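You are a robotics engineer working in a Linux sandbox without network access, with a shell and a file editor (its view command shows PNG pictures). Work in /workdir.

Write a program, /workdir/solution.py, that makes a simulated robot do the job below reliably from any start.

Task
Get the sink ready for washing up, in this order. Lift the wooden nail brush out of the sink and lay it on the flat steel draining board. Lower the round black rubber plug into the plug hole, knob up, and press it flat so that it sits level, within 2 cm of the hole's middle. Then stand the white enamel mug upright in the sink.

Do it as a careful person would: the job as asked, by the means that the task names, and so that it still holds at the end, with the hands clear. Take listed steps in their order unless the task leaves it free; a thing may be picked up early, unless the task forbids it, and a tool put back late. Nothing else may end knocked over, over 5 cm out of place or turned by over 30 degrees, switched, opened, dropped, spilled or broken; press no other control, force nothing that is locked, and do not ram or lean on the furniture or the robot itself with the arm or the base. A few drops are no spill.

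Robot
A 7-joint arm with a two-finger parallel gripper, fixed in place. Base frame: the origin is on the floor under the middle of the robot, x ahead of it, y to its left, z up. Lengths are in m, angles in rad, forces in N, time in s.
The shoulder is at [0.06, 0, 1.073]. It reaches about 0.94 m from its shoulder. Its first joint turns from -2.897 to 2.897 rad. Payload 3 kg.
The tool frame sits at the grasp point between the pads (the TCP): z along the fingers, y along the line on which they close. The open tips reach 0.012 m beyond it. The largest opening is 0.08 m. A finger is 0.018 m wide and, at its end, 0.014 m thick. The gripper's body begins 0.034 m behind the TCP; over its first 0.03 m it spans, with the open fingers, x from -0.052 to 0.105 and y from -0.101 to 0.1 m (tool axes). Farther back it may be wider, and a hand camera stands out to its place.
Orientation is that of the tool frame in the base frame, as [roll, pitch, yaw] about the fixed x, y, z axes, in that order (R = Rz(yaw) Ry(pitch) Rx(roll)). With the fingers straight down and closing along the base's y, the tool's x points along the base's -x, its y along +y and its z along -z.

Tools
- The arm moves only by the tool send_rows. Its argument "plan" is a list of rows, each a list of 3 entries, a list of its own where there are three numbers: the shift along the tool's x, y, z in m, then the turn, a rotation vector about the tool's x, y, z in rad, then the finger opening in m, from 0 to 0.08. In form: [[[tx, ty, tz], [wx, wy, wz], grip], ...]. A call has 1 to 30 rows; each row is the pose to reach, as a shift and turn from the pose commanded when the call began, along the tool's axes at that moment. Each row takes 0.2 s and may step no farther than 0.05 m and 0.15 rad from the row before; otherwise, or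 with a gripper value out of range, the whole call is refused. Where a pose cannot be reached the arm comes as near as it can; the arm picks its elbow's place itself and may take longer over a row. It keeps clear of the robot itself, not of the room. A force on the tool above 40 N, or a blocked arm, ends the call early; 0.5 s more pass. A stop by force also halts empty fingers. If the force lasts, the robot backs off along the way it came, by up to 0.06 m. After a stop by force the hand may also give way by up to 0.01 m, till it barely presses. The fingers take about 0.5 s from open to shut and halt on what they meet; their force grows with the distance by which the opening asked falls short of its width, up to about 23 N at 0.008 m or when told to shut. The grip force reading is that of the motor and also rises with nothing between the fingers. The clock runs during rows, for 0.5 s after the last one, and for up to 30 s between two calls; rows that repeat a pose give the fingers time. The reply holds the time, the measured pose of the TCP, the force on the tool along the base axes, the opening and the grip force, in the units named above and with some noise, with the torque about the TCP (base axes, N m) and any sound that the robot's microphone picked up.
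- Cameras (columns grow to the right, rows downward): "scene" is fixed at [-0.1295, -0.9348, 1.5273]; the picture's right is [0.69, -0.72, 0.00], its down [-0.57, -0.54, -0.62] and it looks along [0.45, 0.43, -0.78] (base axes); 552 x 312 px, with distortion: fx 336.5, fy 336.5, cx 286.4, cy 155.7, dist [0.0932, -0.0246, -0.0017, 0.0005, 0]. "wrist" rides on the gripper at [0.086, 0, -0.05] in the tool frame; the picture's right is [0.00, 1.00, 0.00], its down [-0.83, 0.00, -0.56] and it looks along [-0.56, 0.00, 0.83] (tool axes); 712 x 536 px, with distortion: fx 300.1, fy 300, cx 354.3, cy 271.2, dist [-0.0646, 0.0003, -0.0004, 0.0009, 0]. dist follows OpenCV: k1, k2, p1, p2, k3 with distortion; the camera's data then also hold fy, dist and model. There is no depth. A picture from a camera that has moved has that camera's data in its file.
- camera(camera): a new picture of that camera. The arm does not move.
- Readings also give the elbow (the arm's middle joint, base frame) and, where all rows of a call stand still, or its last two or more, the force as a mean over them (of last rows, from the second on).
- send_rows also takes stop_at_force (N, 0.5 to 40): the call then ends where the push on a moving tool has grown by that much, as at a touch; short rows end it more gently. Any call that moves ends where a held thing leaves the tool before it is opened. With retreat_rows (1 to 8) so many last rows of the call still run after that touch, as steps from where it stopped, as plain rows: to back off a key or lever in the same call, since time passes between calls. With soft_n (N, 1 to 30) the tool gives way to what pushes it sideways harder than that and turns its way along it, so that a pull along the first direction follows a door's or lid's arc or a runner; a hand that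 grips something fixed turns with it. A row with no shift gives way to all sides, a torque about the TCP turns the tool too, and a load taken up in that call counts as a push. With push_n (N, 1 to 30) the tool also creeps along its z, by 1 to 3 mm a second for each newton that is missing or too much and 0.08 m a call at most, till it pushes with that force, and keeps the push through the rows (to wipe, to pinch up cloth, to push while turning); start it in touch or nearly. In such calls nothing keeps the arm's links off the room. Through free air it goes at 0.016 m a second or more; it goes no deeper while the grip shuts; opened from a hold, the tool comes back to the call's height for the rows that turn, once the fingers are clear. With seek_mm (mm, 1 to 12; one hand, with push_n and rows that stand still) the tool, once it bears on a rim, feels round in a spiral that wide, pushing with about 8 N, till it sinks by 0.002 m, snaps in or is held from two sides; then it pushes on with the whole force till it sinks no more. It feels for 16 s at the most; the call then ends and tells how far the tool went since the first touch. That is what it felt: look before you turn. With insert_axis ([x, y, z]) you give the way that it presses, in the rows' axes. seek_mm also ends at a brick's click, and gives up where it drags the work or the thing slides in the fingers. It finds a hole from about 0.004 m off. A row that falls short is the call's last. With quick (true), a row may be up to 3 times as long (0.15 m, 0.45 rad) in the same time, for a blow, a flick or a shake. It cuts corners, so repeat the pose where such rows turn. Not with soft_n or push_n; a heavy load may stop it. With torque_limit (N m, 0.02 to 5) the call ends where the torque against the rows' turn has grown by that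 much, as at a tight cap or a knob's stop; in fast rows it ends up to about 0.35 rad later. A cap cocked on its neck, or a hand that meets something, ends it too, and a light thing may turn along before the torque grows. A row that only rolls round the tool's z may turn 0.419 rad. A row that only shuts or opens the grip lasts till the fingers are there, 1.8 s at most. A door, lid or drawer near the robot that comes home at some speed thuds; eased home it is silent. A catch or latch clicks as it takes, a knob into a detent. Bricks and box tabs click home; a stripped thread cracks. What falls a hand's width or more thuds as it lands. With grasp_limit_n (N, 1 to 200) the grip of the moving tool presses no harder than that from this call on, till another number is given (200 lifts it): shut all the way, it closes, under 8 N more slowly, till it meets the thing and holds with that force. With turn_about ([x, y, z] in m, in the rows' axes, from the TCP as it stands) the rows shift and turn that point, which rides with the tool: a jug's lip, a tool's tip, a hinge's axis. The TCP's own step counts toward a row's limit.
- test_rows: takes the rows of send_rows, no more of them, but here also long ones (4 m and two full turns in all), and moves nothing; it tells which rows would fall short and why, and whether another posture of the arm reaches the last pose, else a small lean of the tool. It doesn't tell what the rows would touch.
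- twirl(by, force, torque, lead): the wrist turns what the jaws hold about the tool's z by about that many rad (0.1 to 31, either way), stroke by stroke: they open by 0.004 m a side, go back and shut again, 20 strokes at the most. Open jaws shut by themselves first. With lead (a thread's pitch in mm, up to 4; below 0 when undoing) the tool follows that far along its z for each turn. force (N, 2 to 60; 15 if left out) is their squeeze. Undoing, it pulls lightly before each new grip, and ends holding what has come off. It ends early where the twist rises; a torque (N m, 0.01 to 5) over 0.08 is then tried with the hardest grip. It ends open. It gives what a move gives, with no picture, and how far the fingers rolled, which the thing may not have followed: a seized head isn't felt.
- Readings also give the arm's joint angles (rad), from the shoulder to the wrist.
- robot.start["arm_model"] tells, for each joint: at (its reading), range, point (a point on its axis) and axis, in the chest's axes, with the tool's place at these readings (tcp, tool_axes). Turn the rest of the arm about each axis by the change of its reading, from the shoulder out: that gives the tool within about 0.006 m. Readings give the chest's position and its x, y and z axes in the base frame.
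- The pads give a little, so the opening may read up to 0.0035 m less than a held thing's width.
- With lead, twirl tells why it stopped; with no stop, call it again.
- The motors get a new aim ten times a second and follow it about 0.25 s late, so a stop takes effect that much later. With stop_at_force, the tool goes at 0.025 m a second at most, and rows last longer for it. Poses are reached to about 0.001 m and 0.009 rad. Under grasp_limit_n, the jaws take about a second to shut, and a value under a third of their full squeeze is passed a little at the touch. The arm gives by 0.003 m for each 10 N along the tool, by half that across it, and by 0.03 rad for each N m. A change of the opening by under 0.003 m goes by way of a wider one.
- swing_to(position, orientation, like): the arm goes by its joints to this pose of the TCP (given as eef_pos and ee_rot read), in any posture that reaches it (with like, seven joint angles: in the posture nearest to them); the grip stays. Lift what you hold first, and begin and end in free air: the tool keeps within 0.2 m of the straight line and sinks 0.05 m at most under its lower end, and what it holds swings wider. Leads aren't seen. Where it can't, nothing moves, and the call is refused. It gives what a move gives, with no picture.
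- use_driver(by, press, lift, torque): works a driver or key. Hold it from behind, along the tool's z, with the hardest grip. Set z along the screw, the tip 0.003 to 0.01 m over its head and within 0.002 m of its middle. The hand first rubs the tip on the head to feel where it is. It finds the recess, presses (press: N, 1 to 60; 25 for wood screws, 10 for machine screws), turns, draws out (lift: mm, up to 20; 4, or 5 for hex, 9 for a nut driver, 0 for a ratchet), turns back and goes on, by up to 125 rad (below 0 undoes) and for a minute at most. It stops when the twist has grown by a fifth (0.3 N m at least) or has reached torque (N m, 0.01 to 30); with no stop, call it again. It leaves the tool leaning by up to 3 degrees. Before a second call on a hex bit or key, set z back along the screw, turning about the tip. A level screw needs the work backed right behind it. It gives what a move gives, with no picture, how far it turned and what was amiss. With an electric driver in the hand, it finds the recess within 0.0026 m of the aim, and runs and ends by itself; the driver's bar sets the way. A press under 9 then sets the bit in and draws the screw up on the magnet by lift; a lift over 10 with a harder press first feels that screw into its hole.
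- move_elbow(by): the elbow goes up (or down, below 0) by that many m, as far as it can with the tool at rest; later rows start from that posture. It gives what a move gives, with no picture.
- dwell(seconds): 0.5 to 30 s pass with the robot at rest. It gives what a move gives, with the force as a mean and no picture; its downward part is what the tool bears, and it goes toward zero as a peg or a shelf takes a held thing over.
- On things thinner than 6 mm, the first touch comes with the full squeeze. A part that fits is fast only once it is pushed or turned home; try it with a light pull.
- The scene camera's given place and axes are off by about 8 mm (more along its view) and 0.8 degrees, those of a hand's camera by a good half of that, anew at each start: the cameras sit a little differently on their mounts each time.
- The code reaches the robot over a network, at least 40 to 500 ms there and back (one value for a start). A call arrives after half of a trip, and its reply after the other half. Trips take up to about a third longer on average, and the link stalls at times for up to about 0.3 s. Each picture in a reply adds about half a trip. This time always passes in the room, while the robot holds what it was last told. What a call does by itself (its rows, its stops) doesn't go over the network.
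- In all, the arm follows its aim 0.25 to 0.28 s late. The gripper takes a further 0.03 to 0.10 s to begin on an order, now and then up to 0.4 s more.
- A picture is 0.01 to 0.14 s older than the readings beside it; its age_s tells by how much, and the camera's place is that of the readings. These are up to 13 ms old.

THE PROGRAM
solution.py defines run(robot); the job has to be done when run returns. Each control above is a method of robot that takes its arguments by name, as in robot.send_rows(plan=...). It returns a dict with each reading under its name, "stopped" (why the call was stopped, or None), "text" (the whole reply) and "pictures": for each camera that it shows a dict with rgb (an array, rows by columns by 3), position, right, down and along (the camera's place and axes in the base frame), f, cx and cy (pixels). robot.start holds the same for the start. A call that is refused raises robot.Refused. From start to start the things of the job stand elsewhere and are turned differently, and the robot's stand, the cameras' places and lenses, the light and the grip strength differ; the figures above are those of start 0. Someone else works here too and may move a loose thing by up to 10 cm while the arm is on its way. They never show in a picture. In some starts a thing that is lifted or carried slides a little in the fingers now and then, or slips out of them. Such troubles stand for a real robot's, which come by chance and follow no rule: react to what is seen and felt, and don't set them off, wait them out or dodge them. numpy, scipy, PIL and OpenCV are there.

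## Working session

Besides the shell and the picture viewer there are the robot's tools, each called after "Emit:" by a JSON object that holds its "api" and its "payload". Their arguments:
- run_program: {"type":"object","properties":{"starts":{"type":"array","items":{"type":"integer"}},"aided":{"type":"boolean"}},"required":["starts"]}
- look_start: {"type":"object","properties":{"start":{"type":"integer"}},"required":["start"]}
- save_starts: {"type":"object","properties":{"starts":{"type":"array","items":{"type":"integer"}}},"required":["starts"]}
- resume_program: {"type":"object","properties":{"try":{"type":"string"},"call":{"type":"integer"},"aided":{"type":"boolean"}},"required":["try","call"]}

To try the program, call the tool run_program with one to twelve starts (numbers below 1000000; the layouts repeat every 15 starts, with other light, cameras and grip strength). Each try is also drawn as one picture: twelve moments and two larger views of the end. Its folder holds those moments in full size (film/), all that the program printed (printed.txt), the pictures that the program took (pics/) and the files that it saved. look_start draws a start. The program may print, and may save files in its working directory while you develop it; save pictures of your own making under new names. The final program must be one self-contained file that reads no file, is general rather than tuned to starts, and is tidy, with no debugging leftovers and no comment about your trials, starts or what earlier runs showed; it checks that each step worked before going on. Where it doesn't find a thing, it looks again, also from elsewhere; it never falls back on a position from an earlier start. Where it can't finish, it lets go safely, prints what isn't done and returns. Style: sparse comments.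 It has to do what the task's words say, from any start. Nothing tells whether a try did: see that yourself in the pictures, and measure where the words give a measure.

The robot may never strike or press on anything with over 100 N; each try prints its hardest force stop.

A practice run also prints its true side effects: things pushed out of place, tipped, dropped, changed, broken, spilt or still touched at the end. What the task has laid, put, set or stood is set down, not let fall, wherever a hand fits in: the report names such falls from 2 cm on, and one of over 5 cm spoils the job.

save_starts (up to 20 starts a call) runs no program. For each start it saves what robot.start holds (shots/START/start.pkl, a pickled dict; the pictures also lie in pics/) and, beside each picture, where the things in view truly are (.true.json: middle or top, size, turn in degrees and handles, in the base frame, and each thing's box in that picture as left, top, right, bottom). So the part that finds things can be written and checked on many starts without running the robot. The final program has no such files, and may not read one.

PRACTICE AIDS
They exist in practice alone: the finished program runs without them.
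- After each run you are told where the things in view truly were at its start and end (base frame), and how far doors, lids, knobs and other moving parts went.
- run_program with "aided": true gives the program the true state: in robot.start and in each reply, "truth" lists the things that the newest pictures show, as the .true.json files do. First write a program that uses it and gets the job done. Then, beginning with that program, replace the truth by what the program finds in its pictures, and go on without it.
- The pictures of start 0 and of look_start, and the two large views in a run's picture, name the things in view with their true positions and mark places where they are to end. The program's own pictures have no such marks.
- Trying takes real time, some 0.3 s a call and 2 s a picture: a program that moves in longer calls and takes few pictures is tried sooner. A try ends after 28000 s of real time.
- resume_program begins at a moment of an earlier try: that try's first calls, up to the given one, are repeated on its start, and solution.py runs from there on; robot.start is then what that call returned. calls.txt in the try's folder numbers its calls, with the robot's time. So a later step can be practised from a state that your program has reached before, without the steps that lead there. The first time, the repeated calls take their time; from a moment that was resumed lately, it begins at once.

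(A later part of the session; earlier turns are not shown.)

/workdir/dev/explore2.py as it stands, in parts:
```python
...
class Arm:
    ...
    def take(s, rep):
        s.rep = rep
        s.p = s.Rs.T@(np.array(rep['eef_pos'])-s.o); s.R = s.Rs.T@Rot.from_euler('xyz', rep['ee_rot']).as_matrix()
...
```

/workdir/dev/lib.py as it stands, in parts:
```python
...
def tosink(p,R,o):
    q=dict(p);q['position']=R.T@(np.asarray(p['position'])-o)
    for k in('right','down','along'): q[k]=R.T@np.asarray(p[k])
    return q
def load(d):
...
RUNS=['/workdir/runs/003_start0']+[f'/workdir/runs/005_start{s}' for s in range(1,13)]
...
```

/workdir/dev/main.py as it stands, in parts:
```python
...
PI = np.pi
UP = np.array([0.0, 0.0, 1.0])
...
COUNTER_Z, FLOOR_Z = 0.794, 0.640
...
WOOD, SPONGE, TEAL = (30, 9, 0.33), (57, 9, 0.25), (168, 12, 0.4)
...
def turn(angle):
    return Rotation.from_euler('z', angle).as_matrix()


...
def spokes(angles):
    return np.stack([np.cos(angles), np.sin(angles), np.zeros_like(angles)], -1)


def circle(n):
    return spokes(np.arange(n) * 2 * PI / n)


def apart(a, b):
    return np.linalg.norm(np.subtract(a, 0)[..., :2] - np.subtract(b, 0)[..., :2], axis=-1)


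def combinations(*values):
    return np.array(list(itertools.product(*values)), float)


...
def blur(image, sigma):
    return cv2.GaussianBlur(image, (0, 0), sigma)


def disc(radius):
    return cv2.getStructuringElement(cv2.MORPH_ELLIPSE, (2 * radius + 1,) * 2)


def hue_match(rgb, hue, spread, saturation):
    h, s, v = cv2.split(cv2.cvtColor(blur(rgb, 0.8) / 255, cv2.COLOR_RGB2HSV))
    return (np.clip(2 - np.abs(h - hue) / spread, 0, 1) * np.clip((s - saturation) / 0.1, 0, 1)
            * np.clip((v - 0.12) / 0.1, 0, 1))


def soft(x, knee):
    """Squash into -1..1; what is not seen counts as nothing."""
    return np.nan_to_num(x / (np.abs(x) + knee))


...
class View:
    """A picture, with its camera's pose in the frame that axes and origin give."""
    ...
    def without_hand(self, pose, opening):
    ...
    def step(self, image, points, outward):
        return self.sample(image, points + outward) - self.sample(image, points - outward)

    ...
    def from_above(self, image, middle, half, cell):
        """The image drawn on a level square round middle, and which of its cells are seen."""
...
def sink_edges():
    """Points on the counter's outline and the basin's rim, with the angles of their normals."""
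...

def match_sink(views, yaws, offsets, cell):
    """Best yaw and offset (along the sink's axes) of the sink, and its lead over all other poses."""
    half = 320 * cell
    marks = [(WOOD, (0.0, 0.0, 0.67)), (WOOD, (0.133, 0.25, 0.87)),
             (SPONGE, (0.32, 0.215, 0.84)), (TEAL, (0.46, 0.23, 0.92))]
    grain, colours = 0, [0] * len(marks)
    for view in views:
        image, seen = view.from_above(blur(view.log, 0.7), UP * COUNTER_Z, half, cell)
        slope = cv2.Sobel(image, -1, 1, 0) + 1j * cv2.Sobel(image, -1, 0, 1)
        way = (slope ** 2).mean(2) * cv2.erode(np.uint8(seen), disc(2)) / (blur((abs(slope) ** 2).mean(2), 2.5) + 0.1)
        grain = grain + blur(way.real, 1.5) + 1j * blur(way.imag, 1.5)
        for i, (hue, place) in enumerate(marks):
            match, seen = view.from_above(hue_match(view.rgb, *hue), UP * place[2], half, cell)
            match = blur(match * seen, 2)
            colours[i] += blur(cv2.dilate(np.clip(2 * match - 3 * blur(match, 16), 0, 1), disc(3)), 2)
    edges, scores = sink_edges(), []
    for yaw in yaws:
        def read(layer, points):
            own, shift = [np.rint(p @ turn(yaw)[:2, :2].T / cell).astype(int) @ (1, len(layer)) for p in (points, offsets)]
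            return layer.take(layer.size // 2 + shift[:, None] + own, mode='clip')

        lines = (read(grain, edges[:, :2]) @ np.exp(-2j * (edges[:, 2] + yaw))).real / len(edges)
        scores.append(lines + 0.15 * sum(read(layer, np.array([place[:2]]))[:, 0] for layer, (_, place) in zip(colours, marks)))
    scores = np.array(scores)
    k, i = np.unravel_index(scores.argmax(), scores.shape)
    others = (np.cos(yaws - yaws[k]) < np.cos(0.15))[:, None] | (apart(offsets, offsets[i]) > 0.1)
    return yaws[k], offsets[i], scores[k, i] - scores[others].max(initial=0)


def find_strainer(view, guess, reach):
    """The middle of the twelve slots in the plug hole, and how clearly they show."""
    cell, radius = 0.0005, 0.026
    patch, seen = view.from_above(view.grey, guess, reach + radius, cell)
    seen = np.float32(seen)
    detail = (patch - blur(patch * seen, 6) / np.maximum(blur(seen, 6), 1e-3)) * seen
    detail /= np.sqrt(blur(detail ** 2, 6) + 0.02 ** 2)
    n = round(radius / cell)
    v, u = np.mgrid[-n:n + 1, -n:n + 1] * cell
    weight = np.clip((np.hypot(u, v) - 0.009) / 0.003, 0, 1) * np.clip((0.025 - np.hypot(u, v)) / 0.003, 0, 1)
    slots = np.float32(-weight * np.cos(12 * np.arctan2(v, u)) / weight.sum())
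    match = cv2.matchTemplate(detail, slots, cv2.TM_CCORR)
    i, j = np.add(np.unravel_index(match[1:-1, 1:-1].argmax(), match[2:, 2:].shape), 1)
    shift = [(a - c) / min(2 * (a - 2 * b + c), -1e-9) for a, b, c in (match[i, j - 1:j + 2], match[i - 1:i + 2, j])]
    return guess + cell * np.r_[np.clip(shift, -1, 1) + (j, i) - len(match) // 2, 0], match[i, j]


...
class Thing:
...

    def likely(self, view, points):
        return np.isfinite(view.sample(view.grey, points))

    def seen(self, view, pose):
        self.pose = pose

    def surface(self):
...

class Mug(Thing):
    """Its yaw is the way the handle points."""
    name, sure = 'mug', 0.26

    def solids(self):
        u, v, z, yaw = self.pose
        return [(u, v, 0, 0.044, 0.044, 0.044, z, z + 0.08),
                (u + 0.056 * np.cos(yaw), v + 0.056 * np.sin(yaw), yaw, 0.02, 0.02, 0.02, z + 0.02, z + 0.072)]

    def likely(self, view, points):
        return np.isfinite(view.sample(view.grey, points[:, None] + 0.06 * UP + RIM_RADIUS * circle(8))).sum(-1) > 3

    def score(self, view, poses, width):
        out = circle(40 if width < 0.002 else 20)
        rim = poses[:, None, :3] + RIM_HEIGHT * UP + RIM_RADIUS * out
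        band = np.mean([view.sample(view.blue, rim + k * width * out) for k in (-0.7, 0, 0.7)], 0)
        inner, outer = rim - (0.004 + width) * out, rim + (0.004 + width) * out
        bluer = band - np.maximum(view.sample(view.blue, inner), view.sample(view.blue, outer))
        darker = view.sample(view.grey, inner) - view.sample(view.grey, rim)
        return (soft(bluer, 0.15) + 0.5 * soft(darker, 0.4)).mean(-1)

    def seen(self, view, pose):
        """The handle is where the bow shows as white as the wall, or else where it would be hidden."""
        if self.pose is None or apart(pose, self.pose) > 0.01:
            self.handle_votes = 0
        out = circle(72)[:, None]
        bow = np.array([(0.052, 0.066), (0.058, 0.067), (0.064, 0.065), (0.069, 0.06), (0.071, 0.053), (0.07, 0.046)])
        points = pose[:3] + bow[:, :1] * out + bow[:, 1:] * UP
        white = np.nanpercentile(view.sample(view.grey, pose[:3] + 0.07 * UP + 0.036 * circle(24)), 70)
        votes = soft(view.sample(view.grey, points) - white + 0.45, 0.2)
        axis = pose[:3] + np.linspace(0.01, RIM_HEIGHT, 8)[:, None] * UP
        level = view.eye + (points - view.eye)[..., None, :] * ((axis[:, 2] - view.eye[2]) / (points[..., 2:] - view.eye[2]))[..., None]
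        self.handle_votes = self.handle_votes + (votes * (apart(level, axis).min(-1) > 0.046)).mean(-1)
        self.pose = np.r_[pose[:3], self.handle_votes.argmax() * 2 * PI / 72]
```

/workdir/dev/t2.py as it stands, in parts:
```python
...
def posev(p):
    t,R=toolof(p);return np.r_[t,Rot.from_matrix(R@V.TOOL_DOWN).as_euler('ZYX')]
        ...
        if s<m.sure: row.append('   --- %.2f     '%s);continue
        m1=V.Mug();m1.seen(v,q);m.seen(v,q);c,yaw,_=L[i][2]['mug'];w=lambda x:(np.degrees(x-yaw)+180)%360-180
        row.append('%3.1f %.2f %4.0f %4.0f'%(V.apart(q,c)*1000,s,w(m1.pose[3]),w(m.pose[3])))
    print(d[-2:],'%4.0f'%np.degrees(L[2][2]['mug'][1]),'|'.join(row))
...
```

```bash
cd /workdir/dev && python3 - <<'E'
s=open('main.py').read()
a=s.index("def match_sink");b=s.index("def find_strainer")
s=s[:a]+'''def match_sink(views):
    """Yaw and origin of a sink that faces the robot, and how far that match leads all others."""
    half, cell = 1.6, 0.005
    marks = [(WOOD, (0.0, 0.0, 0.67)), (WOOD, (0.133, 0.25, 0.87)),
             (SPONGE, (0.32, 0.215, 0.84)), (TEAL, (0.46, 0.23, 0.92))]
    grain, colours = 0, [0] * len(marks)
    for view in views:
        image, seen = view.from_above(blur(view.log, 0.7), UP * COUNTER_Z, half, cell)
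        slope = cv2.Sobel(image, -1, 1, 0) + 1j * cv2.Sobel(image, -1, 0, 1)
        way = (slope ** 2).mean(2) / (blur((abs(slope) ** 2).mean(2), 2.5) + 0.1) * cv2.erode(np.uint8(seen), disc(2))
        grain = grain + blur(way.real, 1.5) + 1j * blur(way.imag, 1.5)
        for i, (hue, place) in enumerate(marks):
            match, seen = view.from_above(hue_match(view.rgb, *hue), UP * place[2], half, cell)
            match = blur(match * seen, 2)
            colours[i] += blur(cv2.dilate(np.clip(2 * match - 3 * blur(match, 16), 0, 1), disc(3)), 2)

    yaws = np.radians(np.arange(-180, 180, 1.5))
    offsets = combinations(np.arange(-0.75, 0.4, 0.015), np.arange(0.35, 1.0, 0.015))

    def read(layer, yaw, points):
        own, shift = [np.rint(np.dot(p, turn(yaw)[:2, :2].T) / cell).astype(int) @ (1, len(layer)) for p in (points, offsets)]
        return layer.take(layer.size // 2 + np.add.outer(shift, own), mode='clip')

    edges = sink_edges()
    scores = np.array([(read(grain, yaw, edges[:, :2]) @ np.exp(-2j * (edges[:, 2] + yaw))).real / len(edges)
                       + 0.15 * sum(read(layer, yaw, place[:2]) for layer, (_, place) in zip(colours, marks))
                       for yaw in yaws])
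    k, i = np.unravel_index(scores.argmax(), scores.shape)
    others = (np.cos(yaws - yaws[k]) < np.cos(0.15))[:, None] | (apart(offsets, offsets[i]) > 0.1)
    return yaws[k], turn(yaws[k]) @ np.r_[offsets[i], 0], scores[k, i] - scores[others].max()


def front_skew(view):
    """The angle by which the lines along the counter's front differ from the u axis."""
    def sharpness(angle):
        band = combinations(np.arange(-0.32, -0.18, 0.001), np.arange(-0.2, 0.62, 0.004), (COUNTER_Z,))[:, [1, 0, 2]]
        across = soft(view.step(view.grey, band @ turn(angle).T, (0, 0.001, 0)), 0.15)
        return np.sum(across.reshape(140, -1).mean(1) ** 2)

    return max(np.radians(np.arange(-6, 6.1, 0.2)), key=sharpness)


'''+s[b:]
a=s.index("class Mug");b=s.index("    def likely",a)
s=s[:a]+'''class Mug(Thing):
    name, sure = 'mug', 0.26

    def solids(self):
        return [(*self.pose[:2], 0, 0.044, 0.044, 0.044, self.pose[2], self.pose[2] + 0.08)] + self.handles()

    def handles(self):
        """A solid for each place where the handle may be."""
        u, v, z, _ = self.pose
        maybe = (self.votes > self.votes.max() - 0.25).reshape(-1, 4).any(1)
        return [(u + du, v + dv, 0, 0.018, 0.018, 0.018, z + 0.02, z + 0.072)
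                for du, dv, _ in 0.058 * circle(72).reshape(-1, 4, 3).mean(1)[maybe]]

'''+s[b:]
s=s.replace("self.handle_votes","self.votes").replace("        self.pose = np.r_[pose[:3], self.votes.argmax() * 2 * PI / 72]\n","        self.pose = pose\n")
s=s.replace('"""The handle is where the bow shows as white as the wall, or else where it would be hidden."""','"""Directions in which a bow as white as the wall shows gain votes for the handle; bare ones lose."""')
open('main.py','w').write(s)
s=open('t2.py').read()
s=s.replace("w(m1.pose[3]),w(m.pose[3])))","ok(m1),ok(m)))").replace("w=lambda x:(np.degrees(x-yaw)+180)%360-180","ok=lambda m:len(m.handles())*(1 if min(V.apart(np.array(h[:2]),c+0.058*V.spokes(np.array(yaw))) for h in m.handles())<0.018 else -1)")
a=s.index("  E=[]")
s=s[:a]+'''  rng=np.random.default_rng(0)
  for d in RUNS:
    L=load(d);out=[]
    for k in range(2):
        a=rng.uniform(-0.06,0.06);o=np.r_[rng.uniform(-0.04,0.04,2),0];A=V.turn(a)
        for i in (1,3):
            p=L[i][1];q=tosink(p,A,o)
            v=V.View(q).without_hand(posev(q),0.08);t0=time.time();sk=V.front_skew(v) if i==1 else sk
            v=V.View(p,V.turn(a+sk),o).without_hand(posev(tosink(p,V.turn(a+sk),o)),0.08)
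            x,c=V.find_strainer(v,V.HOLE,0.07);x=V.turn(a+sk)@x+o
            out.append('%5.2f %s %.2f'%(np.degrees(sk+a),((x-V.HOLE)[:2]*1000).round(),c))
    print(d[-2:],out,round(V.find_strainer(V.View(L[1][1]),V.HOLE+[0.13,0,0],0.07)[1],2),round(V.find_strainer(V.View(L[3][1]),V.HOLE-[0.13,0,0],0.07)[1],2))
'''
open('t2.py','w').write(s)
E
python3 t2.py mug > /tmp/a & python3 t2.py sink > /tmp/b; wait; cat /tmp/a /tmp/b
```

```text
t0   73 3.7 0.48    1    1|1.8 0.69    2    1|1.3 0.73    7    1|1.2 0.76   -3    1|1.2 0.65    7    7|1.0 0.44    6    3
t1  197 1.2 0.40    1    1|0.8 0.65    3    2|0.5 0.74    2    2|1.4 0.64    2    2|1.4 0.72    5    5|0.6 0.54    7    4
t2  108 2.6 0.41    1    1|0.6 0.45    9    1|1.4 0.67    7    1|1.5 0.62    9    1|1.8 0.64   -3   -3|1.8 0.38    5   -2
t3  -63 0.9 0.60    2    2|0.5 0.65    4    2|0.4 0.72    3    2|0.2 0.64    2    2|1.4 0.62    2    2|2.0 0.39    9    2
t4  -91 3.2 0.43    1    1|1.7 0.29   -2    2|1.8 0.73    8    1|1.7 0.61    1    1|1.4 0.64    4    4|1.2 0.41    7    5
t5    4 1.4 0.67    9    9|1.1 0.60    1    1|1.5 0.72    1    1|1.3 0.68    4    1|   --- 0.06     |   --- 0.13     
t6   84 2.9 0.52    2    2|1.1 0.59   -3    1|0.4 0.60    4    1|0.7 0.54   -4    2|0.4 0.40    6    6|0.6 0.37    6    3
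t7   91 2.6 0.51    3    3|1.4 0.52   -6    7|0.3 0.58    6    4|0.3 0.50   -4    4|0.8 0.46   -4   -4|0.8 0.30    6   -4
t8  204    --- 0.08     |1.4 0.73    1    1|0.6 0.62    1    1|0.9 0.45    2    1|   --- 0.08     |   --- 0.11     
t9  189    --- 0.10     |0.8 0.35   16   16|1.5 0.60    1    1|1.3 0.60    1    1|1.6 0.60    1    1|1.0 0.36    4    1
10  193    --- 0.11     |2.2 0.75    3    3|1.8 0.74    2    1|1.9 0.58    1    1|1.9 0.64   -4   -4|2.2 0.46    8   -3
11  161 0.5 0.51    2    2|0.8 0.49    4    1|1.2 0.74    2    1|1.2 0.59    1    1|0.9 0.58   -4   -4|1.1 0.45    5   -3
12  222 0.4 0.54   12   12|1.1 0.56    5    3|1.5 0.55    4    2|1.8 0.42    2    2|1.4 0.51    4    4|1.6 0.30    7    4
t0 [' 0.34 [ 4. -5.] 0.33', ' 0.34 [ 0. -3.] 0.39', ' 0.28 [ 4. -5.] 0.33', ' 0.28 [ 0. -3.] 0.39'] 0.07 0.09
t1 [' 0.13 [ 2. -1.] 0.36', ' 0.13 [ 1. -1.] 0.41', ' 0.19 [ 2. -1.] 0.36', ' 0.19 [ 1. -1.] 0.41'] 0.09 0.09
t2 [' 0.06 [9. 0.] 0.29', ' 0.06 [7. 2.] 0.41', '-0.03 [9. 0.] 0.29', '-0.03 [7. 2.] 0.41'] 0.08 0.09
t3 [' 0.22 [1. 0.] 0.34', ' 0.22 [3. 3.] 0.44', ' 0.22 [1. 0.] 0.34', ' 0.22 [3. 3.] 0.44'] 0.06 0.09
t4 ['-0.41 [ 5. -4.] 0.34', '-0.41 [ 4. -4.] 0.43', '-0.29 [ 5. -4.] 0.34', '-0.29 [ 4. -4.] 0.43'] 0.08 0.1
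t5 [' 0.10 [ 3. -5.] 0.38', ' 0.10 [ 2. -5.] 0.38', ' 0.12 [ 3. -5.] 0.38', ' 0.12 [ 2. -5.] 0.38'] 0.09 0.09
t6 ['-0.10 [3. 1.] 0.31', '-0.10 [6. 2.] 0.37', '-0.18 [3. 1.] 0.31', '-0.18 [6. 2.] 0.38'] 0.07 0.08
t7 [' 0.05 [-5.  5.] 0.29', ' 0.05 [-6.  5.] 0.32', ' 0.08 [-5.  5.] 0.29', ' 0.08 [-6.  5.] 0.31'] 0.07 0.11
t8 [' 0.14 [ 1. -3.] 0.31', ' 0.14 [-1. -3.] 0.40', ' 0.01 [ 1. -3.] 0.31', ' 0.01 [-1. -3.] 0.40'] 0.07 0.09
t9 [' 0.27 [ 2. -2.] 0.33', ' 0.27 [ 2. -2.] 0.38', ' 0.24 [ 2. -2.] 0.33', ' 0.24 [ 2. -2.] 0.38'] 0.06 0.09
10 [' 0.14 [-8.  7.] 0.34', ' 0.14 [-5.  7.] 0.42', ' 0.15 [-8.  7.] 0.34', ' 0.15 [-5.  7.] 0.42'] 0.07 0.1
11 ['-0.07 [-1. -7.] 0.35', '-0.07 [-1. -7.] 0.30', '-0.11 [-1. -7.] 0.35', '-0.11 [-1. -7.] 0.30'] 0.08 0.08
12 ['-0.61 [ 3. -7.] 0.32', '-0.61 [  3. -11.] 0.37', '-0.71 [ 3. -7.] 0.32', '-0.71 [  3. -11.] 0.37'] 0.07 0.07
```

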